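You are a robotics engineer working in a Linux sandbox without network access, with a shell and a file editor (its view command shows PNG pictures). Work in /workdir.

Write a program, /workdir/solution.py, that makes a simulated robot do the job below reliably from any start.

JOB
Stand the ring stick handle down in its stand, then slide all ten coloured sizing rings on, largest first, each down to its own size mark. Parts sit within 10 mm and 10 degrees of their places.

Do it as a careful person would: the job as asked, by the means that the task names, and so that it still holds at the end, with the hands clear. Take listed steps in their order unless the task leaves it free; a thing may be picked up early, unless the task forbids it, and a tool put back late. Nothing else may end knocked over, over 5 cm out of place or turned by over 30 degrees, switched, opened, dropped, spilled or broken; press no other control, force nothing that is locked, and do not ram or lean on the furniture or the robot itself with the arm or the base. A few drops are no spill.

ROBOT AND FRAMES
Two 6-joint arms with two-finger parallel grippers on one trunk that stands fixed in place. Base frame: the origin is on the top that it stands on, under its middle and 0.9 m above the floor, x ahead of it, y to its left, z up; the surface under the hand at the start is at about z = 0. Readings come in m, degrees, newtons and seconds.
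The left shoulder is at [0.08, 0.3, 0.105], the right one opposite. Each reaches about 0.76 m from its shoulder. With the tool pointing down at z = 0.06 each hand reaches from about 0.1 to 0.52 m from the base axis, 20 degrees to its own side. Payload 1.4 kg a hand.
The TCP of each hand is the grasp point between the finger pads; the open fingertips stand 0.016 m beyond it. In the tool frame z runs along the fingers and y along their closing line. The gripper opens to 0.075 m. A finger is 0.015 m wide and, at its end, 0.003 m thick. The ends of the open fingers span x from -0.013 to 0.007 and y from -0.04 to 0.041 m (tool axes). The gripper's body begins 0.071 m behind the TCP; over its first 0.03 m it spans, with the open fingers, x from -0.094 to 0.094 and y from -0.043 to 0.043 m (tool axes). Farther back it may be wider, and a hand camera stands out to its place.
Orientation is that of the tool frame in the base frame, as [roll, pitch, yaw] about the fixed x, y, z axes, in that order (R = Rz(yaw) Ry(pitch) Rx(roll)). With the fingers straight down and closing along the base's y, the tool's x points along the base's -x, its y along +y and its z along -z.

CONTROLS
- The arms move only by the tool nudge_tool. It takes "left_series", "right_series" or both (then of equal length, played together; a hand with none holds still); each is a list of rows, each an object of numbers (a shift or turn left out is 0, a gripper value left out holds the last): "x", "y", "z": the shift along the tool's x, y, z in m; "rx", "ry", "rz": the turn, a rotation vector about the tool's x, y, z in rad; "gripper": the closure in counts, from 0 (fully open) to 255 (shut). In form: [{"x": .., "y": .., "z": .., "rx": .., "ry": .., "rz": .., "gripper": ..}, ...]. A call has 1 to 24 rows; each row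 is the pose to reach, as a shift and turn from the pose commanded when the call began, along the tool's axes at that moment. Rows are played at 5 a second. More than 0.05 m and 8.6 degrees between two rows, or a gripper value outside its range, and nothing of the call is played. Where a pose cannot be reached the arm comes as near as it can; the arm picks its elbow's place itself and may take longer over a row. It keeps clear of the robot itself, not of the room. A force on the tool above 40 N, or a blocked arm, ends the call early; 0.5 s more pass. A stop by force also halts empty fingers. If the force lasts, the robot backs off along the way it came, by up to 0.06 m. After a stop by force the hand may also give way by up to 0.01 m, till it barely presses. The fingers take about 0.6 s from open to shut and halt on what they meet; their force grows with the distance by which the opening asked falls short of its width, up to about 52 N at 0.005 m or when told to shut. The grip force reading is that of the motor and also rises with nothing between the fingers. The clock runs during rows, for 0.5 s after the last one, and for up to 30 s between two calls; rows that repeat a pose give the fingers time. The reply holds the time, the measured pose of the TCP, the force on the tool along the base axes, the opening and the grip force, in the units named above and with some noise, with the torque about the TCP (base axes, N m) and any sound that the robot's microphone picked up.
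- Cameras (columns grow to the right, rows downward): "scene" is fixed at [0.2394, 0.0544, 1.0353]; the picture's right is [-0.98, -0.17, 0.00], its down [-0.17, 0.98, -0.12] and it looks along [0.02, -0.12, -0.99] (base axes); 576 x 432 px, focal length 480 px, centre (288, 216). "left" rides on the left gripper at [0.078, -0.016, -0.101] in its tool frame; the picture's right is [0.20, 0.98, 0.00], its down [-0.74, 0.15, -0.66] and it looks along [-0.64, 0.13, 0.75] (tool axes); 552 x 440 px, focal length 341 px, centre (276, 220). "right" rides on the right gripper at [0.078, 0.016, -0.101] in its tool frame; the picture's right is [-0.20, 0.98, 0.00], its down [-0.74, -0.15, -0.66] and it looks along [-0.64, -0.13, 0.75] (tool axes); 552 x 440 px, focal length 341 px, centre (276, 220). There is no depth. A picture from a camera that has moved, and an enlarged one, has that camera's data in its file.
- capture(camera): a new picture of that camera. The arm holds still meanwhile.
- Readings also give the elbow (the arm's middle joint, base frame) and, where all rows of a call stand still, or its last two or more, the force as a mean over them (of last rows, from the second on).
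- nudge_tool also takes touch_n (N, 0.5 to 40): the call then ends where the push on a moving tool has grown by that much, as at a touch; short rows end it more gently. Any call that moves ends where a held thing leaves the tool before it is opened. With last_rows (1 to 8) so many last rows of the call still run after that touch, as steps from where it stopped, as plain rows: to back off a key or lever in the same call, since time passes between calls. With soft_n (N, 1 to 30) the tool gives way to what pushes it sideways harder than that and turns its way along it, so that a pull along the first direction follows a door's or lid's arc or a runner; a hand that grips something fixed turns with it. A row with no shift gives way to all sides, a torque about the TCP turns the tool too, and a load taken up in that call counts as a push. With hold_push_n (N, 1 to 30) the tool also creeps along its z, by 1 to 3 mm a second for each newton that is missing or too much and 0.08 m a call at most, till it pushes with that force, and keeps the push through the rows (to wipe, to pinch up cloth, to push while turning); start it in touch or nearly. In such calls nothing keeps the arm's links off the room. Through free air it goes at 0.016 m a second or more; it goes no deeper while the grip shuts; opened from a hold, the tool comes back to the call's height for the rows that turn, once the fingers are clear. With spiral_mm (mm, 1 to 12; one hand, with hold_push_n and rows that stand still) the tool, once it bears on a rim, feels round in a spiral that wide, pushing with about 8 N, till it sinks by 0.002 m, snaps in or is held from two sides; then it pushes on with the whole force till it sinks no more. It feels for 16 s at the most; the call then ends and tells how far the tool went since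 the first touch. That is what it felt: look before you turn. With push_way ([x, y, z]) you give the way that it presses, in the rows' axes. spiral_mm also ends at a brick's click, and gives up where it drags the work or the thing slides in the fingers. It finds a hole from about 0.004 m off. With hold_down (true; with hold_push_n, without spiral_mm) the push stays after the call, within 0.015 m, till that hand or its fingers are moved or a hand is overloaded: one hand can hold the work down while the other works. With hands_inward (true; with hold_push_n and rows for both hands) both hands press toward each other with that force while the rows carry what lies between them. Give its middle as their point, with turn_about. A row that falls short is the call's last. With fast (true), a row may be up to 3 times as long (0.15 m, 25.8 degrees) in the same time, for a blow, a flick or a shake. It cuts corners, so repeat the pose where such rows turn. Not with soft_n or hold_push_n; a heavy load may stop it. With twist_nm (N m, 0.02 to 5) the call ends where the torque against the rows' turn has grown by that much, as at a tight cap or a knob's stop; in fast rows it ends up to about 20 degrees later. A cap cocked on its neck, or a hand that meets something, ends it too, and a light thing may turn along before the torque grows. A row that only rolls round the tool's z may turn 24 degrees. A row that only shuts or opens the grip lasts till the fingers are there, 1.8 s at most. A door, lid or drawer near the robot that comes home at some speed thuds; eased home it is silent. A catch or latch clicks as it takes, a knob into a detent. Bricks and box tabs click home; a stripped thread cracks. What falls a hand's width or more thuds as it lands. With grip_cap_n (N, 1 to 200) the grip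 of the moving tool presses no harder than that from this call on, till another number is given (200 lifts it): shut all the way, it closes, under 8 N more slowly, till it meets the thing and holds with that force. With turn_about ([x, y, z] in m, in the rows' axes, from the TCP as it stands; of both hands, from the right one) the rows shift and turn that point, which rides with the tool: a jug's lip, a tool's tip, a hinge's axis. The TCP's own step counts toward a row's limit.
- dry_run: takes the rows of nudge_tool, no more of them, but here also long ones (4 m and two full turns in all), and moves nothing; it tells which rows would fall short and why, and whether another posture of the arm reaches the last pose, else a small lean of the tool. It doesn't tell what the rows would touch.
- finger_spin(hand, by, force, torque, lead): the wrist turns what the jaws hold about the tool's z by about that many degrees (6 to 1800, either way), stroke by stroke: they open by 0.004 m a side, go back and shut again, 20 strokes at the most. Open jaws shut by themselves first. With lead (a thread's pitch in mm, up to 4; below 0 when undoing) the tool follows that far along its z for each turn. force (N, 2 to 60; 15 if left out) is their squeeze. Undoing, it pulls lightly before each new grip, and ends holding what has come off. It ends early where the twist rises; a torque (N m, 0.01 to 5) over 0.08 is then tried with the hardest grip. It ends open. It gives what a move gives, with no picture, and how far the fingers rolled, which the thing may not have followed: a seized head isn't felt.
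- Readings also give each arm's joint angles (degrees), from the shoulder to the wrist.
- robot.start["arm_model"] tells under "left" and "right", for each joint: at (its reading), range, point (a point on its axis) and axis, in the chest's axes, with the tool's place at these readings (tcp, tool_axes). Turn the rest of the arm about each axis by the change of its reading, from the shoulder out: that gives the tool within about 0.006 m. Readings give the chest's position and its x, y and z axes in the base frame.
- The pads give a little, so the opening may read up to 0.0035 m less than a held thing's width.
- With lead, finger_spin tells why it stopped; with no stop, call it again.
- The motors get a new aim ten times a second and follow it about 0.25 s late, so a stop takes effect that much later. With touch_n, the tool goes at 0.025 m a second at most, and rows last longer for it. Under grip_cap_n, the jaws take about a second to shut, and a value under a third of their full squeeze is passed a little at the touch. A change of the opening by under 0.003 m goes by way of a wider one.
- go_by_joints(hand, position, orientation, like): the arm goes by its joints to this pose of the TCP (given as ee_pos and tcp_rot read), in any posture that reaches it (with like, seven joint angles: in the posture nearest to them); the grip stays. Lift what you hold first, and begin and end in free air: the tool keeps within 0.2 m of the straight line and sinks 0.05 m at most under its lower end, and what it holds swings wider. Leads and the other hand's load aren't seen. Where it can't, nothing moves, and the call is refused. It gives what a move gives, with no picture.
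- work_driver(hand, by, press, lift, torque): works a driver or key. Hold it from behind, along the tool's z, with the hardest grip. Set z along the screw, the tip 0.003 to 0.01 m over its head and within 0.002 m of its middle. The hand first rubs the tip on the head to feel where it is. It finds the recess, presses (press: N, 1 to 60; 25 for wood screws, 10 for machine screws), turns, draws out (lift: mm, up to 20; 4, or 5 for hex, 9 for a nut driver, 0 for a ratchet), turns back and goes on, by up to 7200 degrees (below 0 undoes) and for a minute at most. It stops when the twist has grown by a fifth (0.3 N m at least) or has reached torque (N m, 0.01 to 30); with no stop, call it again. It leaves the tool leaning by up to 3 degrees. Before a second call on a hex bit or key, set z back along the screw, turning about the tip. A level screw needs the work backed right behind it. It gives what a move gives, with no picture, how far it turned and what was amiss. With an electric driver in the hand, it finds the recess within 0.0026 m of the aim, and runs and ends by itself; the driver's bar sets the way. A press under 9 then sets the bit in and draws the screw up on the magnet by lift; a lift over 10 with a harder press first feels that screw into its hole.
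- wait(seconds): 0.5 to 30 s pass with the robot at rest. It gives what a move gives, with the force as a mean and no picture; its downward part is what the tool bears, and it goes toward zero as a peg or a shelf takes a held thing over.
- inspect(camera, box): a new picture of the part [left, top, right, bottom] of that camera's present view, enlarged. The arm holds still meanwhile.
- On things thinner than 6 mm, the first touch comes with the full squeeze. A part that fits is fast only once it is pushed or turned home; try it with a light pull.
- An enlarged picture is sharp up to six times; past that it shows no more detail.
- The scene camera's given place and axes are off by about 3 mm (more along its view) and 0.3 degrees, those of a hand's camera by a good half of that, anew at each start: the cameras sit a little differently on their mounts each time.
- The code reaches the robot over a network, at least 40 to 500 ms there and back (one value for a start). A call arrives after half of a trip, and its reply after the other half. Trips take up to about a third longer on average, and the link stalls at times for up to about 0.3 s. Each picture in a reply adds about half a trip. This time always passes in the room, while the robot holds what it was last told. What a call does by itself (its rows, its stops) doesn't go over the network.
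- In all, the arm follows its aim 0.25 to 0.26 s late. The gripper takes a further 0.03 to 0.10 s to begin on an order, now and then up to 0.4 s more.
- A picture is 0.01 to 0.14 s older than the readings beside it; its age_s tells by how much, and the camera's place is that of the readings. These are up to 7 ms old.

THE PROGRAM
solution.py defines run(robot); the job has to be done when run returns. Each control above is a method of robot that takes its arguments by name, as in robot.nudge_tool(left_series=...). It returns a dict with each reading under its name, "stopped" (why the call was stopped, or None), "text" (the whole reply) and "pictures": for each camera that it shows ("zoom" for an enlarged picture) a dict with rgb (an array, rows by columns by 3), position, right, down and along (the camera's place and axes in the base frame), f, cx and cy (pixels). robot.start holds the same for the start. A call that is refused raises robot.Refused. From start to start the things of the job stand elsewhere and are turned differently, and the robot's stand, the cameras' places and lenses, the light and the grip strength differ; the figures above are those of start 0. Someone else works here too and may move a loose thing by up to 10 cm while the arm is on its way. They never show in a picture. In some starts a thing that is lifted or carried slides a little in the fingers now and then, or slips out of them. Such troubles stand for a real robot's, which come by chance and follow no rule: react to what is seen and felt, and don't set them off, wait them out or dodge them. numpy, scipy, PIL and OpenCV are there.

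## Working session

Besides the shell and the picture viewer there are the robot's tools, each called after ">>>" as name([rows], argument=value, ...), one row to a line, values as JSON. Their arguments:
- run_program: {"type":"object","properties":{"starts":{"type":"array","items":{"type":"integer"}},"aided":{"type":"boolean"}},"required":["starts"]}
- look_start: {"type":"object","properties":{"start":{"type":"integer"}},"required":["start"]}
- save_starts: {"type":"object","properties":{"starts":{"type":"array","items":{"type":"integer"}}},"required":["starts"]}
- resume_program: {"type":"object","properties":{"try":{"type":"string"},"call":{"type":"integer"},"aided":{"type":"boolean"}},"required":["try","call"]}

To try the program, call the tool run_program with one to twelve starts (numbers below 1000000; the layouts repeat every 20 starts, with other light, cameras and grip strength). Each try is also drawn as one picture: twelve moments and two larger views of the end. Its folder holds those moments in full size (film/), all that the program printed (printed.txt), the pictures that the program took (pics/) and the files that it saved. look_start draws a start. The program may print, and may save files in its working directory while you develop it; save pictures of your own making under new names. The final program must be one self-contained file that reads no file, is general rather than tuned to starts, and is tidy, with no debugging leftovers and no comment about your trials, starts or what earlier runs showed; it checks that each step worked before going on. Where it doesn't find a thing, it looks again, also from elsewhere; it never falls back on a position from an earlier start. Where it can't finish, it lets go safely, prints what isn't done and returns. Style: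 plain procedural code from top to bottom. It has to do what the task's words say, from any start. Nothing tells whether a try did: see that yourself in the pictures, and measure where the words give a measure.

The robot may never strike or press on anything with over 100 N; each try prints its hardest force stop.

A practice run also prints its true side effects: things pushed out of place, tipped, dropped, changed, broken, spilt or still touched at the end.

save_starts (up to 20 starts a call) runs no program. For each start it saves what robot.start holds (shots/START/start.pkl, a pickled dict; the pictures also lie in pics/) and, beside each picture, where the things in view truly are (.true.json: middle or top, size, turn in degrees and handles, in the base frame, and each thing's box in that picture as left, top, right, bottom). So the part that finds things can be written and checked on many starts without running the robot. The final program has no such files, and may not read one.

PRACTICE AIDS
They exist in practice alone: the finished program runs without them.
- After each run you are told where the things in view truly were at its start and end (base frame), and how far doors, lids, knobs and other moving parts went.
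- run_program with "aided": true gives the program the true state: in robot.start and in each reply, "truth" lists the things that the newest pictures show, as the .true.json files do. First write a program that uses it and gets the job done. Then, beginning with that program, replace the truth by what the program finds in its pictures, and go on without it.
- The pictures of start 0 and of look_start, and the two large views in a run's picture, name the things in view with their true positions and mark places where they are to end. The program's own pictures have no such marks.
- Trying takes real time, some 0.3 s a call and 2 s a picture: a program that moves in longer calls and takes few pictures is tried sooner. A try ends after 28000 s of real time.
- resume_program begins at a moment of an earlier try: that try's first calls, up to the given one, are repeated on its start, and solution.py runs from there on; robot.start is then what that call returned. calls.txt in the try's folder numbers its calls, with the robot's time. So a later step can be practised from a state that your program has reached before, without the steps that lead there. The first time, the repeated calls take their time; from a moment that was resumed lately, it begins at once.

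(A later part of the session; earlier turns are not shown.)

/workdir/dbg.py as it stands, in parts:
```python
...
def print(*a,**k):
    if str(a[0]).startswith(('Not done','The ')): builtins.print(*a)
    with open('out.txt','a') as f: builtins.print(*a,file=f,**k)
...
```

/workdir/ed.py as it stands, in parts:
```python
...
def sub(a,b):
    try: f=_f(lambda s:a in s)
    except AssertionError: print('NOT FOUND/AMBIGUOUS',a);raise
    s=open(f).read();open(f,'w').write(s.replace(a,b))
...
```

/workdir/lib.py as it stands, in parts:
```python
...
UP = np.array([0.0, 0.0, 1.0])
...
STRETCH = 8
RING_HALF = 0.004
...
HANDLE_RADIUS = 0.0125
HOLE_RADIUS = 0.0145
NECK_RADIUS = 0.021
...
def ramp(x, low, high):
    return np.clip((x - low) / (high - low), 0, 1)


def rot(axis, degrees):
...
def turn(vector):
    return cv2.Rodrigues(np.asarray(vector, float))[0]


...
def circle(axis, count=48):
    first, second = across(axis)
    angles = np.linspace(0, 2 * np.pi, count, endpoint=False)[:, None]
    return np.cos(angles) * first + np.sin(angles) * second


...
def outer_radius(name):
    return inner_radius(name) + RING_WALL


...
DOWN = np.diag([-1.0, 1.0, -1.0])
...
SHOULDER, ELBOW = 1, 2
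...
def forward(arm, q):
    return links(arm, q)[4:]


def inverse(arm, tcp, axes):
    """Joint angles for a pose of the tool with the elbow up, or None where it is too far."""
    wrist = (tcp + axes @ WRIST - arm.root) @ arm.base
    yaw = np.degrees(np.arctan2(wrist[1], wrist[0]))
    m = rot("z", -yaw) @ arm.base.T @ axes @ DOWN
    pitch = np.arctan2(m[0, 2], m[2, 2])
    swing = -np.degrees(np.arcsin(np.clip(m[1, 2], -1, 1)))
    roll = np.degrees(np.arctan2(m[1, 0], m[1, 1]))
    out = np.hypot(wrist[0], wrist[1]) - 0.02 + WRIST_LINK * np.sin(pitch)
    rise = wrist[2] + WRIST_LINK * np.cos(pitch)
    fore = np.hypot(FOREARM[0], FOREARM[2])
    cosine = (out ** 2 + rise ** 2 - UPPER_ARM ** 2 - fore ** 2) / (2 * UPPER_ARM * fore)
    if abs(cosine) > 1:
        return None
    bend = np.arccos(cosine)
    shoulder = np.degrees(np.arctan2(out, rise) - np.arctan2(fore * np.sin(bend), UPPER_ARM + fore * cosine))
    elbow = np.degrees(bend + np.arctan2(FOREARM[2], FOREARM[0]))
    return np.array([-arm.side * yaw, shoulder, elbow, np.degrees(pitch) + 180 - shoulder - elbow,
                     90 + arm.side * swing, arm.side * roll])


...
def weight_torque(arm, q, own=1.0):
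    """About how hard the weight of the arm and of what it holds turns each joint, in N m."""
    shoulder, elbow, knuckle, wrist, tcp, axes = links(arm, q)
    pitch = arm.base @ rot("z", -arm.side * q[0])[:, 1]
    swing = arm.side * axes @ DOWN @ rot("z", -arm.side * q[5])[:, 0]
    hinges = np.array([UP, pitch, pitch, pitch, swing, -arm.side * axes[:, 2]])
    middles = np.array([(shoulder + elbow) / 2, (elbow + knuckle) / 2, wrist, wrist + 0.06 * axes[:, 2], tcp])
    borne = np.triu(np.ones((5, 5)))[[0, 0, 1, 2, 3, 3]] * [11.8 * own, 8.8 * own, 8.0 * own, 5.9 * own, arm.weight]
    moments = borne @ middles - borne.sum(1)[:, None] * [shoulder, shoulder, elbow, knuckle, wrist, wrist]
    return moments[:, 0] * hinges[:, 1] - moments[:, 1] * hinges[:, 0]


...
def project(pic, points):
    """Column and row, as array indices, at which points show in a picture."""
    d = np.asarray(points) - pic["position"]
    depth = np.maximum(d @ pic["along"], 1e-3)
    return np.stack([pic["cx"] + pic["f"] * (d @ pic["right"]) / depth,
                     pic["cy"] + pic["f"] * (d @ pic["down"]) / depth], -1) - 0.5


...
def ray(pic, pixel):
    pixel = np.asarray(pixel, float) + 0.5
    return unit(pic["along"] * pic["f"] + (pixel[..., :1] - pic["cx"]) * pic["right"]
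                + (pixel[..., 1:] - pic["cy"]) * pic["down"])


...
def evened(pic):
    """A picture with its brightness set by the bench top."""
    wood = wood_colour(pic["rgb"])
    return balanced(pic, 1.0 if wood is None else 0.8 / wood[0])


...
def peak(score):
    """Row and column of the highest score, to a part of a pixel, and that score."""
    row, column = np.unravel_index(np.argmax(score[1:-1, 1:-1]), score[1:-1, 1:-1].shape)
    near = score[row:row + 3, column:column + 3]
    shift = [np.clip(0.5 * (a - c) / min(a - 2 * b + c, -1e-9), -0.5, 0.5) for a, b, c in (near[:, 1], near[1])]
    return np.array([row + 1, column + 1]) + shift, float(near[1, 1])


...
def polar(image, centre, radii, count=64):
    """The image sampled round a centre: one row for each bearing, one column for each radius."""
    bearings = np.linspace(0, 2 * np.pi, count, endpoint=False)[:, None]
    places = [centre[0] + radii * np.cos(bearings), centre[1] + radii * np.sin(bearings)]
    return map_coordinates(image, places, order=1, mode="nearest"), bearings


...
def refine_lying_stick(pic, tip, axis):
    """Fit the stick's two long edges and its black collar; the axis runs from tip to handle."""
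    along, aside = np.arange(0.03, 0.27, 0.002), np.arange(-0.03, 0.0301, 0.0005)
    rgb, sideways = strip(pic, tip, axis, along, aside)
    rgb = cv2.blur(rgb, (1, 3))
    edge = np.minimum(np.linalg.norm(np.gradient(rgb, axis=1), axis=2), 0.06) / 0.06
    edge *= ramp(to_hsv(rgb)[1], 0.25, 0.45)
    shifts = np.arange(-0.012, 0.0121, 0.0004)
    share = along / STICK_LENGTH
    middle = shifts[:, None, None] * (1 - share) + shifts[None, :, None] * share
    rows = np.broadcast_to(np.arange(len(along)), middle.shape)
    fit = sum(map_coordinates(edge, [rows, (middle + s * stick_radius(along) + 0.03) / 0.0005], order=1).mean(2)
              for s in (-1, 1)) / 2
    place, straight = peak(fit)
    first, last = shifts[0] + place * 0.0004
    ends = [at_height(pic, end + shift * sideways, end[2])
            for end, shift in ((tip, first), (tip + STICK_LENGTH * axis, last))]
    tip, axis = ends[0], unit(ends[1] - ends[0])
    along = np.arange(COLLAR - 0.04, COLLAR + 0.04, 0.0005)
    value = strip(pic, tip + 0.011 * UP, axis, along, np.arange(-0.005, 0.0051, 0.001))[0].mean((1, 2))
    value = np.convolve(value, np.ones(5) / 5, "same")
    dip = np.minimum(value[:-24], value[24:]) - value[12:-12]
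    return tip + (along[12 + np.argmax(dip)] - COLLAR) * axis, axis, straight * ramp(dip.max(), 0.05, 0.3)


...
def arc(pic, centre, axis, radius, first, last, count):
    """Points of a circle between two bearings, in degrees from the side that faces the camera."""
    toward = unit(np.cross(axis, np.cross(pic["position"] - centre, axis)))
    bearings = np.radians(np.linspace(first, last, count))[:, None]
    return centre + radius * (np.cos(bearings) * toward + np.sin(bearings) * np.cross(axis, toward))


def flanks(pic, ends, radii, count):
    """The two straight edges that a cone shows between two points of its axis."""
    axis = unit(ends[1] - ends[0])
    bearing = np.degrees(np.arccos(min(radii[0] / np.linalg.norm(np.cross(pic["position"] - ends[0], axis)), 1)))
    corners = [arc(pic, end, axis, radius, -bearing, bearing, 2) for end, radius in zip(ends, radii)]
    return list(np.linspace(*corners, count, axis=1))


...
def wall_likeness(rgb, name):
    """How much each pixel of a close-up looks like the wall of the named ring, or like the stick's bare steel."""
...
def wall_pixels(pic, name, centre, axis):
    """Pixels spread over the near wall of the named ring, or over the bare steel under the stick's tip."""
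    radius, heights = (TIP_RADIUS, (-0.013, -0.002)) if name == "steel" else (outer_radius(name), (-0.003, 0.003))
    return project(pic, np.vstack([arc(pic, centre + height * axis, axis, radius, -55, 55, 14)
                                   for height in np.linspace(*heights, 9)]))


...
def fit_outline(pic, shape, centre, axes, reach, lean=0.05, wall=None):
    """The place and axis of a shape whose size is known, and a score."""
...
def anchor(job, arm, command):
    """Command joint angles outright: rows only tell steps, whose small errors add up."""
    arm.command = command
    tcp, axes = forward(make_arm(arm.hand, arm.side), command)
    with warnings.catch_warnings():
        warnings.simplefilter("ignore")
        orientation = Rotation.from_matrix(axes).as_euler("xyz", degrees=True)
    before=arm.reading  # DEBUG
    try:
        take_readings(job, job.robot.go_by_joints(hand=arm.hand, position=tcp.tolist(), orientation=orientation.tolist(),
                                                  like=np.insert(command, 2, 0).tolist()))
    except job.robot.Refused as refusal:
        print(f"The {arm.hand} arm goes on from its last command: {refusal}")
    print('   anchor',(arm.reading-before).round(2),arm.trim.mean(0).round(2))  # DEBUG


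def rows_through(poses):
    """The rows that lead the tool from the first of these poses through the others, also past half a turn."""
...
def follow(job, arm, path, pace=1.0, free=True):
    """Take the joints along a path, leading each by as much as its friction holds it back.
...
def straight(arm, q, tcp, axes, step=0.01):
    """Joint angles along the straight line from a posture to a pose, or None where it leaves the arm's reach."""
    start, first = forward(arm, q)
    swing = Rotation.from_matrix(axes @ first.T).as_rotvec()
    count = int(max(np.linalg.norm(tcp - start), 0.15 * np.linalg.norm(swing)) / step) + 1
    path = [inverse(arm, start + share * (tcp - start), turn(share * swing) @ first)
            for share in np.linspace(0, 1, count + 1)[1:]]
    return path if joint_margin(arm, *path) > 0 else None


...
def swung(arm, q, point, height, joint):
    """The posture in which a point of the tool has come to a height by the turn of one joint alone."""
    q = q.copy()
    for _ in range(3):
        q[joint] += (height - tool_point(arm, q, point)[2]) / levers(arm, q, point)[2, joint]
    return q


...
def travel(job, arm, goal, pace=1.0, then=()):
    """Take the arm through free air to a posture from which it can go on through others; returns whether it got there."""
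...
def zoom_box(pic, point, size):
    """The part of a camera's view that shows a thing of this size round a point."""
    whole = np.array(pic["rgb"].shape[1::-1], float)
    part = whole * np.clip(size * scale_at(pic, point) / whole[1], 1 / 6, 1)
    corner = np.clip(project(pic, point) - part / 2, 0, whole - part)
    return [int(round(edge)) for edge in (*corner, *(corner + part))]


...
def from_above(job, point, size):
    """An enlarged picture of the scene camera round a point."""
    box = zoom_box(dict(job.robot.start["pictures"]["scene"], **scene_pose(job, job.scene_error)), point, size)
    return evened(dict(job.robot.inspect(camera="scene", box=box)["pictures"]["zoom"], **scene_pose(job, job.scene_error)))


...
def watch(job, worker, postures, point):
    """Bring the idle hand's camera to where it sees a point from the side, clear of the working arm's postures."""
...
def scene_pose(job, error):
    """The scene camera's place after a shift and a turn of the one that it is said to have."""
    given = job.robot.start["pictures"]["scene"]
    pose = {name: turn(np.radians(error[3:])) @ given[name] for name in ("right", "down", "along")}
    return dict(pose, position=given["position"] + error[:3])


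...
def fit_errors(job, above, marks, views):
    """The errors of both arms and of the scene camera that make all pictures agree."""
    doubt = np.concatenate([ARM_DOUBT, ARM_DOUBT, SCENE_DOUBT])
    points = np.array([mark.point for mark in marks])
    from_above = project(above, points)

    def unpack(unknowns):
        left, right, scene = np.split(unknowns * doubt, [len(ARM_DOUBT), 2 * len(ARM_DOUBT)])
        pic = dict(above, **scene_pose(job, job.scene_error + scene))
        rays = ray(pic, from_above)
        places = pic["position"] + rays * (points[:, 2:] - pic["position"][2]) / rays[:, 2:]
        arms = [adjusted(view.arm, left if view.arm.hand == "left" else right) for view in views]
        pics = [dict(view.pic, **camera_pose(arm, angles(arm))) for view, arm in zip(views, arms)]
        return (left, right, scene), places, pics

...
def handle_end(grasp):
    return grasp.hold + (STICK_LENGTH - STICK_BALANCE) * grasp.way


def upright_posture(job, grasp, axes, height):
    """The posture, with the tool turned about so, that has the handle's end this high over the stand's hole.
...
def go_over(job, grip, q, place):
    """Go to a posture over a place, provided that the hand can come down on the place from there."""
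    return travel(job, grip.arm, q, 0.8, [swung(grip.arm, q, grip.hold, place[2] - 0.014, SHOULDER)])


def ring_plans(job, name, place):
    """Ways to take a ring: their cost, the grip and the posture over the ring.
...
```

```bash
cd /workdir && cat src/p6_rings.py src/p7_job.py; cat dbg.py
```

```text
# ---------------------------------------------------------------- the rings

PICK_TILT = 45
SLIDE_TILT = 65
HOVER = 0.015
SEATED = RING_HALF + 0.009
CARRY_GRIP = 15
SLIDE_GRIP = 3


def crowding(job, arm, q, name):
    """How deep the hand, with a margin, would reach into the low things on the bench other than this ring."""
    centres, radii = arm_balls(arm, q)
    low = centres[:, 2] - 1.4 * radii
    centres, radii, low = centres[low < 0.04] * [1, 1, 0], radii[low < 0.04], low[low < 0.04]
    things = [(beyond_boards(job.boards, centres), BOARD_TOP), (job.clutter.query(centres)[0], 0.04),
              (np.linalg.norm((centres - job.stand)[:, :2], axis=1) - STAND_RADIUS, STAND_TOP - HOLE_DEPTH)]
    things += [(np.linalg.norm((centres - ring)[:, :2], axis=1) - outer_radius(other), ring[2] + RING_HALF)
               for other, ring in job.rings.items() if other != name]
    return max(np.minimum(1.4 * radii - gaps, top - low).max(initial=0) for gaps, top in things)


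def threading_posture(job, grip, tilt, depth, back=0.0):
    """The posture that has the held ring this far down the stick, or the hand drawn back from there."""
    bearing = bearing_from(grip.arm, job.tip)
    axes = leaning(bearing, tilt)
    return inverse(grip.arm, job.tip - rot("z", bearing) @ [back, 0, depth] - axes @ grip.hold, axes)


def threading_tilt(job, grip):
    """How far off level the held ring is at best over the stick's tip, and the hand's tilt for that."""
    tilts = [tilt for tilt in range(39, SLIDE_TILT, 2)
             if joint_margin(grip.arm, threading_posture(job, grip, tilt, -0.024)) > 3]
    return min([(angle_between(leaning(0, tilt) @ grip.axis, UP), tilt) for tilt in tilts], default=(90, SLIDE_TILT))


def bench_postures(job, grip, place):
    """The postures that have this grip's ring a little over a place on the bench, each with a cost."""
    arm, options = copy(grip.arm), []
    arm.width = grip.opening
    for aside in range(-100, 101, 10):
        axes = leaning(bearing_from(arm, place) + aside, grip.tilt)
        q = inverse(arm, place - axes @ grip.hold, axes)
        if joint_margin(arm, q) > 4:
            postures = q, swung(arm, q, grip.hold, place[2] + 0.03, SHOULDER)
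            room, gap = joint_margin(arm, *postures), min(clearance(job, arm, each)[0] for each in postures)
            if room > 4 and gap > 0.004:
                options.append((0.3 * abs(aside) + max(15 - room, 0) + 150 * ramp(gap, 0.028, 0) ** 2
                                + 8000 * crowding(job, arm, q, grip.name), postures[1]))
    return options


def go_over(job, grip, q, place):
    """Go to a posture over a place, provided that the hand can come down on the place from there."""
    return travel(job, grip.arm, q, 0.8, [swung(grip.arm, q, grip.hold, place[2] - 0.014, SHOULDER)])


def ring_plans(job, name, place):
    """Ways to take a ring: their cost, the grip and the posture over the ring.

    A hand that takes the ring with its fingers leaning forward can hold it level over the stick's tip.
    Any other grip only serves to move the ring to a better place.
    """
    plans = []
    for arm in job.arms:
        for tilt in (PICK_TILT, 40, 25, 10):
            axes = leaning(0, tilt)
            grip = SimpleNamespace(arm=arm, name=name, tilt=tilt, hold=hold_point(axes, RING_HALF), axis=axes[2],
                                   opening=2 * outer_radius(name) + 0.015)
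            askew, grip.lean = threading_tilt(job, grip)
            stretch = ramp(np.linalg.norm((job.tip - arm.root)[:2]), 0.38, 0.45)
            extra = 2.5 * askew + 10 * stretch if askew < 15 else 100
            plans += [(cost + extra, grip, q) for cost, q in bench_postures(job, grip, place)]
    return plans


def holding(grip):
    return abs(grip.arm.width + 0.001 - 2 * outer_radius(grip.name)) < 0.003


def reach_for_ring(job, name, tried):
    """Bring an open hand over a ring, if possible in a way not tried yet; returns the grip that it is to take, or None.

    The fingers have to close along a leaning ring's level diameter, or they would flip it.
    """
    lean = lean_of(job, name)
    plans = [(cost + 40 * sum(abs(q - other).max() < 15 for other in tried)
              + 1500 * (forward(grip.arm, q)[1][:, 1] @ lean) ** 2, grip, q)
             for cost, grip, q in ring_plans(job, name, job.rings[name])]
    for cost, grip, q in sorted(plans, key=itemgetter(0)):
        print('==',name,job.robot.n,grip.arm.hand,grip.tilt,round(cost),q.round(),threading_tilt(job,grip)[1],lean)  # DEBUG
        if abs(grip.arm.width - grip.opening) > 0.002:
            set_fingers(job, grip.arm, grip.opening)
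        if go_over(job, grip, q, job.rings[name]):
            tried.append(q)
            return grip
        if not park(job):
            break
    return None


def sight_loose_ring(pic, name, place, rim_axis):
    """Middle and axis of a ring near a place, which lies flat, leans or stands on its rim; None where it is gone."""
    wall, tries = name, [[UP], [unit(UP + slope * way) for slope in (0.25, 0.5) for way in circle(UP, 12)] + [UP]]
    if rim_axis is not None:
        wall, tries = None, [[rot("z", degrees) @ rim_axis for degrees in range(-20, 21, 10)]]
    for axes in tries:
        centre, axis, score = fit_outline(pic, partial(ring_lines, name=name), place, axes, 0.01, wall=wall)
        if score > 0.66:
            break
    print('   hover',0,round(score,2),((centre-place)*1e3).round(1),angle_between(axis,UP).round(),'paint',paint_share(pic,name,centre,axis).round(2))  # DEBUG
    if score < 0.52 or paint_share(pic, name, centre, axis) < 0.12:
        return None
    return halfway_in_depth(pic, centre, place), axis


def take_ring(job, grip):
    """From over a ring, check that it is still there, take it and lift it."""
    arm, name, place = grip.arm, grip.name, job.rings[grip.name]
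    pic = look(job, arm, place, 0.06)
    keep(job,'hover',pic,name=name,ring=place,hand=arm.hand,rim=job.on_rim.get(name))  # DEBUG
    seen = sight_loose_ring(pic, name, place, job.on_rim.get(name))
    if seen is None:
        return False
    centre, axis = seen
    line_up(job, arm, grip.hold, centre, SHOULDER, 0.0016)
    touch_down(job, arm, grip.hold, centre[2])
    tcp, tool = forward(arm, angles(arm))
    print('   touch',((centre-tcp-tool@grip.hold)@rot('z',np.degrees(np.arctan2(tool[1,2],tool[0,2])))*1e3).round(1))  # DEBUG
    grip.lay_flat = angle_between(axis, UP) < 12
    grip.axis = (UP if grip.lay_flat else axis) @ tool
    grip.hold = grip.hold + ((centre - tcp - tool @ grip.hold) * [1, 1, 0]) @ tool * [1, 0, 1]
    set_fingers(job, arm, 0, CARRY_GRIP)
    print('   width',round(arm.width-2*outer_radius(name),4))  # DEBUG
    if not holding(grip):
        set_fingers(job, arm, grip.opening)
    arm.load = np.array([[*grip.hold, outer_radius(name)]])
    swing(job, arm, grip.hold, place[2] + 0.03, SHOULDER, 0.4)
    return holding(grip)


def sight_held_ring(pic, grip):
    """Find how the ring sits between the pads, which is mostly as it was taken; returns its middle, axis and a score."""
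    tcp, axes = forward(grip.arm, angles(grip.arm))
    expected, fits = tcp + axes @ (grip.hold * [1, 0, 1]), []
    for turned in (0, -12, 12, -24, 24):
        leans = [axes @ rot("y", turned + pitch) @ grip.axis for pitch in (-4, 0, 4)]
        centre, axis, score = fit_outline(pic, partial(ring_lines, name=grip.name), expected, leans, (0.003, 0.007),
                                          0.04, grip.name)
        merit = score + 0.5 * paint_share(pic, grip.name, centre, axis) + 0.08 * (turned == 0)
        fits.append((merit, halfway_in_depth(pic, centre, expected), axis, score))
        if fits[0][3] > 0.62:
            break
    _,centre,axis,score=max(fits, key=itemgetter(0));print('   held',round(score,2),(((centre-tcp)@axes-grip.hold)*1e3).round(1),angle_between(axis,axes@grip.axis).round(1),'paint',paint_share(pic,grip.name,centre,axis).round(2))  # DEBUG
    return max(fits, key=itemgetter(0))[1:]


def sight_tip(job, grip):
    """Measure the held ring against the stick's tip with both hands' cameras; returns whether all is seen and agrees."""
    arm, name, expected = grip.arm, grip.name, tip_over(job.stand)
    tcp, axes = forward(arm, angles(arm))
    between = (expected + tcp + axes @ grip.hold) / 2 - 0.004 * UP
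    own, side = (look(job, each, between, 0.06) for each in (arm, other_arm(job, arm)))
    ring, axis, ring_score = sight_held_ring(own, grip)
    tip, _, tip_score = fit_outline(own, tip_lines, expected, [UP], 0.011, 0.01, "steel")
    tip_aside, _, tip_aside_score = fit_outline(side, tip_lines, expected, [UP], 0.011, 0.01, "steel")
    tip, tip_aside = crossing(own, tip, side, tip_aside), crossing(side, tip_aside, own, tip)
    ring_aside, _, ring_aside_score = fit_outline(side, partial(gripped_ring_lines, name=name), ring + tip_aside - tip,
                                                  [axis], 0.011, 0.01, name if name in HUES else None)
    ring, ring_aside = crossing(own, ring, side, ring_aside), crossing(side, ring_aside, own, ring)
    discord = (tip_aside - ring_aside) - (tip - ring)
    keep(job,'own',own,name=grip.name,hand=arm.hand,grip=copy(grip),ring=(ring,axis),fit=tip);keep(job,'side',side,name=grip.name,ring=(ring_aside,axis),fit=tip_aside);print('   sight',job.robot.n,np.round([ring_score,tip_score,ring_aside_score,tip_aside_score],2),((ring-tip-discord/2)*1e3).round(1),'true',rel(grip.name),'tip',((tip-expected)*1e3).round(1),'discord',round(discord[2]*1e3,1))  # DEBUG
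    if min(ring_score, tip_score, ring_aside_score, tip_aside_score) < 0.46 or np.linalg.norm(discord) > 0.007:
        return False
    grip.hold, grip.axis, job.tip = (ring - tcp) @ axes, axis @ axes, tip + discord / 2
    return True


def aim_ring(job, grip):
    """Line the held ring up with the tip; returns whether a last look finds it so."""
    leeway = inner_radius(grip.name) - TIP_RADIUS
    for share in (0.33, 0.33, 0.4, 0.5, 0.65):
        if not (holding(grip) and sight_tip(job, grip)):
            break
        if line_up(job, grip.arm, grip.hold - RING_HALF * grip.axis, job.tip, ELBOW, share * leeway):
            return True
    return False


def thread_ring(job, grip):
    """Bring the held ring over the stick's tip and a little way down it."""
    arm = grip.arm
    askew, tilt = threading_tilt(job, grip)
    approaches = [threading_posture(job, grip, tilt, -0.024, back) for back in (0.04, 0.02, 0)]
    if askew > 18 or not any(holding(grip) and travel(job, arm, q, 0.7) for q in approaches):
        return False
    anchor(job, arm, arm.command)
    aimed = False
    for _ in range(8):
        askew, grip.lean = threading_tilt(job, grip)
        if askew > 22 or not holding(grip):
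            break
        postures = [sliding_posture(job, grip, depth) for depth in np.linspace(-HOVER, mark_depth(grip.name), 4)]
        if not aimed and not watch(job, arm, postures, job.tip):
            break
        follow(job, arm, [sliding_posture(job, grip, -0.022), postures[0]], 0.3)
        aimed = aim_ring(job, grip)
        if aimed:
            swing(job, arm, grip.hold, job.tip[2] - 0.01, ELBOW, 0.08, free=False)
            print('   on',((tool_point(arm,angles(arm),grip.hold)-job.tip)*1e3).round(1))  # DEBUG
            if height_of(arm, grip.hold) < job.tip[2] - 0.003:
                return holding(grip)
        swing(job, arm, grip.hold, job.tip[2] + 0.022, ELBOW, 0.2, free=False)
    back_away(job, arm, 0.05)
    return False


def sliding_posture(job, grip, depth, back=0.0):
    """The posture this far down the stick: lower down, the hand lies flatter so that the stick passes its body."""
    mark = mark_depth(grip.name)
    flattest = max(grip.lean, np.interp(mark, (0.06, 0.095), (PICK_TILT, SLIDE_TILT)))
    return threading_posture(job, grip, np.interp(depth, (0.015, min(mark, 0.08)), (grip.lean, flattest)), depth, back)


def slide_ring(job, grip, depth, force):
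    """Lead the ring down the stick to a depth with a light grip, then let go and draw back."""
    arm = grip.arm
    set_fingers(job, arm, 0, force)
    depths = np.linspace(job.tip[2] - height_of(arm, grip.hold), depth, 16)[1:]
    follow(job, arm, [sliding_posture(job, grip, each) for each in depths], 0.25, free=False)
    print('   low',((tool_point(arm,angles(arm),grip.hold)-job.tip+mark_depth(grip.name)*UP)*1e3).round(1),round(mark_depth(grip.name)*1e3,1),arm.width)  # DEBUG
    let_go(job, arm, 0.05)
    back_away(job, arm, 0.05)


def height_over_mark(job, arm, name):
    """How far over its mark the middle of a ring sits on the stick, or None where this hand doesn't see it there."""
    mark = job.tip - mark_depth(name) * UP
    if np.linalg.norm(forward(arm, angles(arm))[0] - mark) > 0.12:
        return None
    pic = look(job, arm, mark + 0.02 * UP, 0.09)
    found = []
    for lift in np.arange(-0.002, 0.06, 0.008):
        centre, axis, score = fit_outline(pic, partial(worn_ring_lines, name=name), mark + lift * UP, [UP], 0.006, wall=name)
        paint = paint_share(pic, name, centre, axis)
        # Bare steel passes for white, so that ring has to be told by its outline.
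        if (score > 0.54 and paint > 0.2) or (paint > 0.5 and name != "white"):
            on_stick = on_plane(pic, project(pic, centre), mark, (mark - pic["position"]) * [1, 1, 0])
            found.append((score + 0.7 * paint, on_stick[2] - mark[2]))
    keep(job,'seat',pic,name=name);print('   seat',np.round(max(found,default=(0,0))[0],2),np.round([max(found,default=(0,0))[1]*1e3],1),rel(name),len(found))  # DEBUG
    return max(found)[1] if found else None


def seat_ring(job, grip):
    """Look for the ring on the stick and push it down again while it hangs high.

    Returns how far over its mark it ends, or None where it isn't on the stick.
    """
    arm, mark = grip.arm, mark_depth(grip.name)
    height = np.inf
    for pushes in range(4):
        before, height = height, height_over_mark(job, arm, grip.name)
        for rise in (0.015, 0.04, 0.065):
            if height is None and travel(job, arm, sliding_posture(job, grip, mark - rise, 0.05)):
                height = height_over_mark(job, arm, grip.name)
        if height is None or height < RING_HALF + 0.004 or before - 0.001 < height < SEATED or pushes == 3:
            break
        follow(job, arm, [sliding_posture(job, grip, mark - height, back) for back in (0.04, 0.02, 0)], 0.3)
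        slide_ring(job, grip, mark + 0.004, SLIDE_GRIP * (pushes + 2))
    return height


def set_ring_down(job, grip):
    """Lay the held ring flat on the bench, where a hand can take it well."""
    arm, name = grip.arm, grip.name
    grip.tilt = max(range(0, PICK_TILT + 1, 5), key=lambda tilt: abs(leaning(0, tilt)[2] @ grip.axis))
    for limit, spot in product((15, 60, np.inf), free_spots(job, job.rings.pop(name), RING_HALF)):
        if not holding(grip):
            let_go(job, arm, grip.opening)
            return
        cost, q = min(bench_postures(job, grip, spot), key=itemgetter(0), default=(np.inf, None))
        if cost < limit and any(plan[0] < limit for plan in ring_plans(job, name, spot)) and go_over(job, grip, q, spot):
            job.rings[name] = spot
            print('   set down',spot,cost)  # DEBUG
            touch_down(job, arm, grip.hold, RING_HALF)
            let_go(job, arm, grip.opening)
            follow(job, arm, [q], 0.4)
            return
    lower_and_let_go(job, arm)


def place_ring(job, name):
    """Get one ring onto the stick and down to its mark."""
    tried = []
    for _ in range(10):
        grip = reach_for_ring(job, name, tried) if park(job) and locate_tip(job) and locate_ring(job, name) else None
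        if grip is None:
            break
        if not take_ring(job, grip):
            let_go(job, grip.arm, grip.opening)
            continue
        if grip.lay_flat and thread_ring(job, grip):
            # The ring's own weight takes it the last bit and settles it level, where the fingers would cock it.
            slide_ring(job, grip, mark_depth(name) - RING_HALF - 0.005, SLIDE_GRIP)
        elif holding(grip):
            set_ring_down(job, grip)
            continue
        else:
            let_go(job, grip.arm, 0.05)
        height = seat_ring(job, grip)
        if height is not None:
            job.rings.pop(name, None)
            return height < SEATED
    return False


# ---------------------------------------------------------------- the job

def get_ready(job):
    """Clear the view, look over the bench and calibrate the arms on what lies there."""
    take_readings(job, job.robot.start)
    for arm in job.arms:
        anchor(job, arm, arm.reading)
    park(job)
    above = overview(job)
    survey(job, above)
    return calibrate(job, above)


def run(robot):
    job = SimpleNamespace(robot=robot, arms=[make_arm("left", 1), make_arm("right", -1)], stand=None, tip=None,
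                          loose=list(SIZES), on_rim={}, scene_error=np.zeros(6), chance=np.random.default_rng(0))
    standing = get_ready(job) and stand_stick(job)
    save(job)  # DEBUG
    while standing and job.loose and place_ring(job, job.loose[0]):
        job.loose.pop(0)
        save(job)  # DEBUG
    if not park(job):
        print("Not done: the hands are not clear of the work.")
    if not standing or not locate_tip(job):
        print("Not done: the stick is not seen standing in its stand.")
    if job.loose:
        print("Not done: these rings are not at their marks:", ", ".join(job.loose))

# ======== development only
import pickle,time,builtins,traceback
np.set_printoptions(precision=3,suppress=True,linewidth=200)
LOG=[];FR=[];TRUTH={};GRIP2=[3]
class Spy:
    def __init__(s,r,n=0):
        s._r=r;s.start=r.start;s.Refused=r.Refused;s.n=n;s.last=r.start;s.note(r.start)
    def note(s,r):
        for t in r.get('truth') or []: TRUTH[t['name']]=t
    def __getattr__(s,k):
        f=getattr(s._r,k)
        def g(**a):
            s.n+=1;r=f(**a);s.note(r)
            if 'left_width' in r: s.last=r
            if r.get('stopped'): print('   STOPPED',s.n,r['stopped'])
            for l in r.get('text','').splitlines():
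                if 'out of reach' in l: print('   STOPPED',s.n,l[:200])
                if 'sound' in l or 'heard' in l or 'thud' in l: print('   SOUND',s.n,l[:200])
            return r
        return g
def keep(job,tag,pic=None,**k):
    if pic is not None:
        fn='k%03d_%s.png'%(len(LOG),tag);cv2.imwrite(fn,np.uint8(np.clip(pic['rgb'][...,::-1]*255+.5,0,255)));pic=dict(pic,rgb=None,file=fn)
    LOG.append(dict(tag=tag,pic=pic,n=job.robot.n,arms=[copy(a) for a in job.arms],truth=dict(TRUTH),stand=job.stand,tip=job.tip,**k))
def save(job): pickle.dump(dict(vars(job),robot={'pictures':{k:dict(p,rgb=p['rgb']*0) for k,p in job.robot.start['pictures'].items()}}),open('job%d.pk'%job.robot.n,'wb'))
def dump(): pickle.dump(FR,open('fr.pk','wb'));pickle.dump(LOG,open('log.pkl','wb'))
def tru(n): return np.array(TRUTH[n if 'stick' in n else n+' sizing ring']['centre'])
def rel(n): return '%s/%s'%(((tru(n)-tru('ring stick')-.145*UP)*1e3).round(),TRUTH[n+' sizing ring'].get('tilt')) if TRUTH else ''
def print(*a,**k):
    if str(a[0]).startswith(('Not done','The ')): builtins.print(*a)
    with open('out.txt','a') as f: builtins.print(*a,file=f,**k)
real_run=run
def run(robot):
    try: real_run(Spy(robot))
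    except Exception: builtins.print(''.join(traceback.format_exc().splitlines(True)[-9:]))
    print('cpu',time.process_time());dump()
    if TRUTH: print('END',[round((tru(n)[2]-TIP_HEIGHT+mark_depth(n))*1e3) if n+' sizing ring' in TRUTH else None for n in SIZES])
```

```bash
cd /workdir && cat build.sh && grep -v '# DEBUG' lib.py > final.py && python3 und.py final.py; awk 'length>120{print FILENAME": "FNR": "length}' final.py; wc final.py; python3 -c "import pyflakes" ; python3 -c "import pycodestyle"; cat und.py; cat ed.py
```

```text
cd /workdir; cat src/p*.py > lib.py
unused {'run'}
final.py: 655: 125
final.py: 682: 126
final.py: 688: 121
final.py: 725: 121
final.py: 784: 122
final.py: 826: 121
final.py: 1036: 123
final.py: 1043: 122
final.py: 1126: 123
final.py: 1237: 126
final.py: 1526: 124
final.py: 1564: 121
final.py: 1606: 124
final.py: 1621: 123
final.py: 1792: 121
final.py: 1807: 121
final.py: 1889: 125
final.py: 1926: 121
 1984 12528 96255 final.py
import ast,builtins,sys,symtable
src=open(sys.argv[1]).read();top=symtable.symtable(src,'x','exec');G={s.get_name() for s in top.get_symbols() if s.is_assigned() or s.is_imported()};used=set(s.get_name() for s in top.get_symbols() if s.is_referenced())
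def go(t):
    for s in t.get_symbols():
        if s.is_global() and s.is_referenced():
            used.add(s.get_name())
            if s.get_name() not in G and not hasattr(builtins,s.get_name()): print('undefined',t.get_name(),s.get_name())
    for c in t.get_children(): go(c)
go(top);print('unused',G-used)
import re,glob
def _f(test):
    fs=[f for f in sorted(glob.glob('/workdir/src/p*.py')) if test(open(f).read())];assert len(fs)==1,fs;return fs[0]
def sub(a,b):
    try: f=_f(lambda s:a in s)
    except AssertionError: print('NOT FOUND/AMBIGUOUS',a);raise
    s=open(f).read();open(f,'w').write(s.replace(a,b))
def func(name,new):
    pat=r'^def %s\(.*?\n\n\n(?=\S|\Z)'%name;f=_f(lambda s:re.search(pat,s,re.S|re.M));s=open(f).read();m=re.search(pat,s,re.S|re.M)
    open(f,'w').write(s[:m.start()]+(new.strip('\n')+'\n\n\n' if new else '')+s[m.end():])Traceback (most recent call last):
  File "<string>", line 1, in <module>
    import pyflakes
ModuleNotFoundError: No module named 'pyflakes'
Traceback (most recent call last):
  File "<string>", line 1, in <module>
    import pycodestyle
ModuleNotFoundError: No module named 'pycodestyle'
```

```bash
cd /workdir && cp -r src src_041 && cat > unl.py <<'E'
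import ast,sys
t=ast.parse(open(sys.argv[1]).read())
tops={n.name for n in t.body if isinstance(n,ast.FunctionDef)}
for f in t.body:
    if isinstance(f,ast.FunctionDef):
        st=set();ld=set()
        for n in ast.walk(f):
            if isinstance(n,ast.Name): (st if isinstance(n.ctx,ast.Store) else ld).add(n.id)
            if isinstance(n,ast.arg): st.add(n.arg)
        u=st-ld-{'_'}
        if u: print('unused',f.name,u)
        if st&tops: print('shadows',f.name,st&tops)
        if not ast.get_docstring(f): print('nodoc',f.name,f.end_lineno-f.lineno)
E
python3 unl.py final.py; awk 'length>120{print FNR": "$0}' final.py
```

```text
nodoc unit 1
nodoc ramp 1
nodoc rot 6
nodoc turn 1
nodoc angle_between 1
shadows circle {'angles'}
nodoc circle 3
nodoc inner_radius 1
nodoc outer_radius 1
nodoc stick_radius 1
nodoc tip_over 1
nodoc gap_to_post 1
nodoc gap_to_segment 2
nodoc make_arm 8
nodoc forward 1
shadows inverse {'swing'}
nodoc bearing_from 2
shadows weight_torque {'swing'}
nodoc friction 1
nodoc camera_pose 3
nodoc ray 3
nodoc in_view 2
nodoc to_hsv 1
nodoc balanced 1
nodoc box_around 1
nodoc roundness 3
shadows refine_lying_stick {'straight'}
nodoc command_for 1
nodoc set_fingers 2
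shadows straight {'swing'}
nodoc tool_point 2
nodoc height_of 1
nodoc swing 1
nodoc other_arm 1
nodoc let_go 3
nodoc hand_view 1
nodoc well_seen 2
shadows fit_errors {'from_above'}
nodoc handle_end 1
nodoc holds_stick 1
nodoc holding 1
nodoc run 11
655:     rims = [arc(pic, centre + end * axis, axis, outer_radius(name) - 0.0003, -80, 80, 40) for end in (-RING_HALF, RING_HALF)]
682:     return [*flanks(pic, places, (HANDLE_RADIUS, HANDLE_RADIUS), 64), arc(pic, end, axis, HANDLE_RADIUS - 0.001, -80, 80, 48)]
688:     return [*flanks(pic, places, (NECK_RADIUS, NECK_RADIUS), 48), arc(pic, hole, axis, NECK_RADIUS - 0.001, 95, 265, 64),
725:     return map_coordinates(wall_likeness(pic["rgb"], name), wall_pixels(pic, name, centre, axis).T[::-1], order=1).mean()
784:         shades = cv2.remap(detail, np.float32(pixels[:, None] + steps[:, None] * normals[:, None]), None, cv2.INTER_CUBIC)
826:         take_readings(job, job.robot.go_by_joints(hand=arm.hand, position=tcp.tolist(), orientation=orientation.tolist(),
1036:         reply = job.robot.dry_run(**{arm.hand + "_series": rows_through([forward(arm, q) for q in [arm.command, *steps]])})
1043:     """Take the arm through free air to a posture from which it can go on through others; returns whether it got there."""
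1126:     return evened(dict(job.robot.inspect(camera="scene", box=box)["pictures"]["zoom"], **scene_pose(job, job.scene_error)))
1237:         marks.append(SimpleNamespace(name=None, point=point, patch=cv2.resize(patch, (40, 40), interpolation=cv2.INTER_AREA)))
1526:     """Better the gap from the hole to the handle's end, which is unsure along a sight line, with the idle hand's camera."""
1564:     grasp.watched = watch(job, arm, [arm.reading, swung(arm, arm.reading, handle_end(grasp), 0.01, SHOULDER)], job.stand)
1606:             follow(job, grasp.arm, [upright_posture(job, grasp, axes, height) for height in (0.01, 0.035)], 0.2, free=False)
1621:         if (suits or spot is point) and q is not None and travel(job, arm, swung(arm, q, grasp.hold, 0.07, SHOULDER), 0.6):
1792:     """Find how the ring sits between the pads, which is mostly as it was taken; returns its middle, axis and a score."""
1807:     """Measure the held ring against the stick's tip with both hands' cameras; returns whether all is seen and agrees."""
1889:         centre, axis, score = fit_outline(pic, partial(worn_ring_lines, name=name), mark + lift * UP, [UP], 0.006, wall=name)
1926:         if cost < limit and any(plan[0] < limit for plan in ring_plans(job, name, spot)) and go_over(job, grip, q, spot):
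```

```bash
cd /workdir && cat > tidy1.py <<'E'
from ed import *
sub('''    angles = np.linspace(0, 2 * np.pi, count, endpoint=False)[:, None]
    return np.cos(angles) * first + np.sin(angles) * second''','''    bearings = np.linspace(0, 2 * np.pi, count, endpoint=False)[:, None]
    return np.cos(bearings) * first + np.sin(bearings) * second''')
sub('''    swing = -np.degrees(np.arcsin(np.clip(m[1, 2], -1, 1)))''','''    sway = -np.degrees(np.arcsin(np.clip(m[1, 2], -1, 1)))''')
sub('''90 + arm.side * swing, arm.side * roll''','''90 + arm.side * sway, arm.side * roll''')
sub('''    swing = arm.side * axes @ DOWN @ rot("z", -arm.side * q[5])[:, 0]
    hinges = np.array([UP, pitch, pitch, pitch, swing, ''','''    sway = arm.side * axes @ DOWN @ rot("z", -arm.side * q[5])[:, 0]
    hinges = np.array([UP, pitch, pitch, pitch, sway, ''')
sub('place, straight = peak(fit)','place, on_edges = peak(fit)')
sub('axis, straight * ramp(dip.max()','axis, on_edges * ramp(dip.max()')
sub('''    swing = Rotation.from_matrix(axes @ first.T).as_rotvec()
    count = int(max(np.linalg.norm(tcp - start), 0.15 * np.linalg.norm(swing)) / step) + 1
    path = [inverse(arm, start + share * (tcp - start), turn(share * swing) @ first)''','''    twist = Rotation.from_matrix(axes @ first.T).as_rotvec()
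    count = int(max(np.linalg.norm(tcp - start), 0.15 * np.linalg.norm(twist)) / step) + 1
    path = [inverse(arm, start + share * (tcp - start), turn(share * twist) @ first)''')
sub('''    from_above = project(above, points)''','''    scene_pixels = project(above, points)''')
sub('''rays = ray(pic, from_above)''','''rays = ray(pic, scene_pixels)''')
sub('''    rims = [arc(pic, centre + end * axis, axis, outer_radius(name) - 0.0003, -80, 80, 40) for end in (-RING_HALF, RING_HALF)]''',
'''    rims = [arc(pic, centre + end * axis, axis, outer_radius(name) - 0.0003, -80, 80, 40)
            for end in (-RING_HALF, RING_HALF)]''')
sub('''    return [*flanks(pic, places, (HANDLE_RADIUS, HANDLE_RADIUS), 64), arc(pic, end, axis, HANDLE_RADIUS - 0.001, -80, 80, 48)]''',
'''    return [*flanks(pic, places, (HANDLE_RADIUS, HANDLE_RADIUS), 64),
            arc(pic, end, axis, HANDLE_RADIUS - 0.001, -80, 80, 48)]''')
sub('''    return [*flanks(pic, places, (NECK_RADIUS, NECK_RADIUS), 48), arc(pic, hole, axis, NECK_RADIUS - 0.001, 95, 265, 64),
            arc(pic, hole, axis, HOLE_RADIUS, -100, 100, 48)]''','''    return [*flanks(pic, places, (NECK_RADIUS, NECK_RADIUS), 48),
            arc(pic, hole, axis, NECK_RADIUS - 0.001, 95, 265, 64), arc(pic, hole, axis, HOLE_RADIUS, -100, 100, 48)]''')
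sub('''    return map_coordinates(wall_likeness(pic["rgb"], name), wall_pixels(pic, name, centre, axis).T[::-1], order=1).mean()''',
'''    pixels = wall_pixels(pic, name, centre, axis)
    return map_coordinates(wall_likeness(pic["rgb"], name), pixels.T[::-1], order=1).mean()''')
sub('''        shades = cv2.remap(detail, np.float32(pixels[:, None] + steps[:, None] * normals[:, None]), None, cv2.INTER_CUBIC)
        shades = shades.reshape(-1, STRETCH, len(steps), 3).mean(1)''','''        samples = np.float32(pixels[:, None] + steps[:, None] * normals[:, None])
        shades = cv2.remap(detail, samples, None, cv2.INTER_CUBIC).reshape(-1, STRETCH, len(steps), 3).mean(1)''')
sub('''        orientation = Rotation.from_matrix(axes).as_euler("xyz", degrees=True)
''','''        orientation = Rotation.from_matrix(axes).as_euler("xyz", degrees=True).tolist()
''')
sub('orientation=orientation.tolist(),','orientation=orientation,')
sub('''    try:
        reply = job.robot.dry_run(**{arm.hand + "_series": rows_through([forward(arm, q) for q in [arm.command, *steps]])})''',
'''    rows = rows_through([forward(arm, q) for q in [arm.command, *steps]])
    try:
        reply = job.robot.dry_run(**{arm.hand + "_series": rows})''')
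sub('''"""Take the arm through free air to a posture from which it can go on through others; returns whether it got there."""''',
'''"""Take the arm through free air to a posture from which it can go on to others; returns whether it got there."""''')
sub('''    box = zoom_box(dict(job.robot.start["pictures"]["scene"], **scene_pose(job, job.scene_error)), point, size)
    return evened(dict(job.robot.inspect(camera="scene", box=box)["pictures"]["zoom"], **scene_pose(job, job.scene_error)))''',
'''    pose = scene_pose(job, job.scene_error)
    box = zoom_box(dict(job.robot.start["pictures"]["scene"], **pose), point, size)
    return evened(dict(job.robot.inspect(camera="scene", box=box)["pictures"]["zoom"], **pose))''')
sub('''        marks.append(SimpleNamespace(name=None, point=point, patch=cv2.resize(patch, (40, 40), interpolation=cv2.INTER_AREA)))''',
'''        patch = cv2.resize(patch, (40, 40), interpolation=cv2.INTER_AREA)
        marks.append(SimpleNamespace(name=None, point=point, patch=patch))''')
sub('''"""Better the gap from the hole to the handle's end, which is unsure along a sight line, with the idle hand's camera."""''',
'''"""The gap from the hole to the handle's end is unsure along a sight line: fix it with the idle hand's camera."""''')
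sub('''    grasp.watched = watch(job, arm, [arm.reading, swung(arm, arm.reading, handle_end(grasp), 0.01, SHOULDER)], job.stand)''',
'''    lowered = swung(arm, arm.reading, handle_end(grasp), 0.01, SHOULDER)
    grasp.watched = watch(job, arm, [arm.reading, lowered], job.stand)''')
sub('''            follow(job, grasp.arm, [upright_posture(job, grasp, axes, height) for height in (0.01, 0.035)], 0.2, free=False)''',
'''            way_out = [upright_posture(job, grasp, axes, height) for height in (0.01, 0.035)]
            follow(job, grasp.arm, way_out, 0.2, free=False)''')
sub('''        if (suits or spot is point) and q is not None and travel(job, arm, swung(arm, q, grasp.hold, 0.07, SHOULDER), 0.6):''',
'''        last_choice = spot is point and q is not None
        if (suits or last_choice) and travel(job, arm, swung(arm, q, grasp.hold, 0.07, SHOULDER), 0.6):''')
sub('''"""Find how the ring sits between the pads, which is mostly as it was taken; returns its middle, axis and a score."""''',
'''"""Middle, axis and score of the ring between the pads, which mostly sits as it was taken."""''')
sub('''"""Measure the held ring against the stick's tip with both hands' cameras; returns whether all is seen and agrees."""''',
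'''"""Measure the held ring against the tip with both hands' cameras; returns whether all is seen and agrees."""''')
sub('''    found = []
    for lift in np.arange(-0.002, 0.06, 0.008):
        centre, axis, score = fit_outline(pic, partial(worn_ring_lines, name=name), mark + lift * UP, [UP], 0.006, wall=name)''',
'''    shape, found = partial(worn_ring_lines, name=name), []
    for lift in np.arange(-0.002, 0.06, 0.008):
        centre, axis, score = fit_outline(pic, shape, mark + lift * UP, [UP], 0.006, wall=name)''')
sub('''        if cost < limit and any(plan[0] < limit for plan in ring_plans(job, name, spot)) and go_over(job, grip, q, spot):''',
'''        suits = cost < limit and any(plan[0] < limit for plan in ring_plans(job, name, spot))
        if suits and go_over(job, grip, q, spot):''')
E
python3 tidy1.py && sh build.sh && grep -v '# DEBUG' lib.py > final.py && python3 und.py final.py; python3 unl.py final.py | grep -v nodoc; awk 'length>120{print FNR": "$0}' final.py; tail -c 300 final.py | cat -A | tail -4; cp final.py solution.py
```

```text
unused {'run'}
    if not standing or not locate_tip(job):$
        print("Not done: the stick is not seen standing in its stand.")$
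    if job.loose:$
        print("Not done: these rings are not at their marks:", ", ".join(job.loose))$
```

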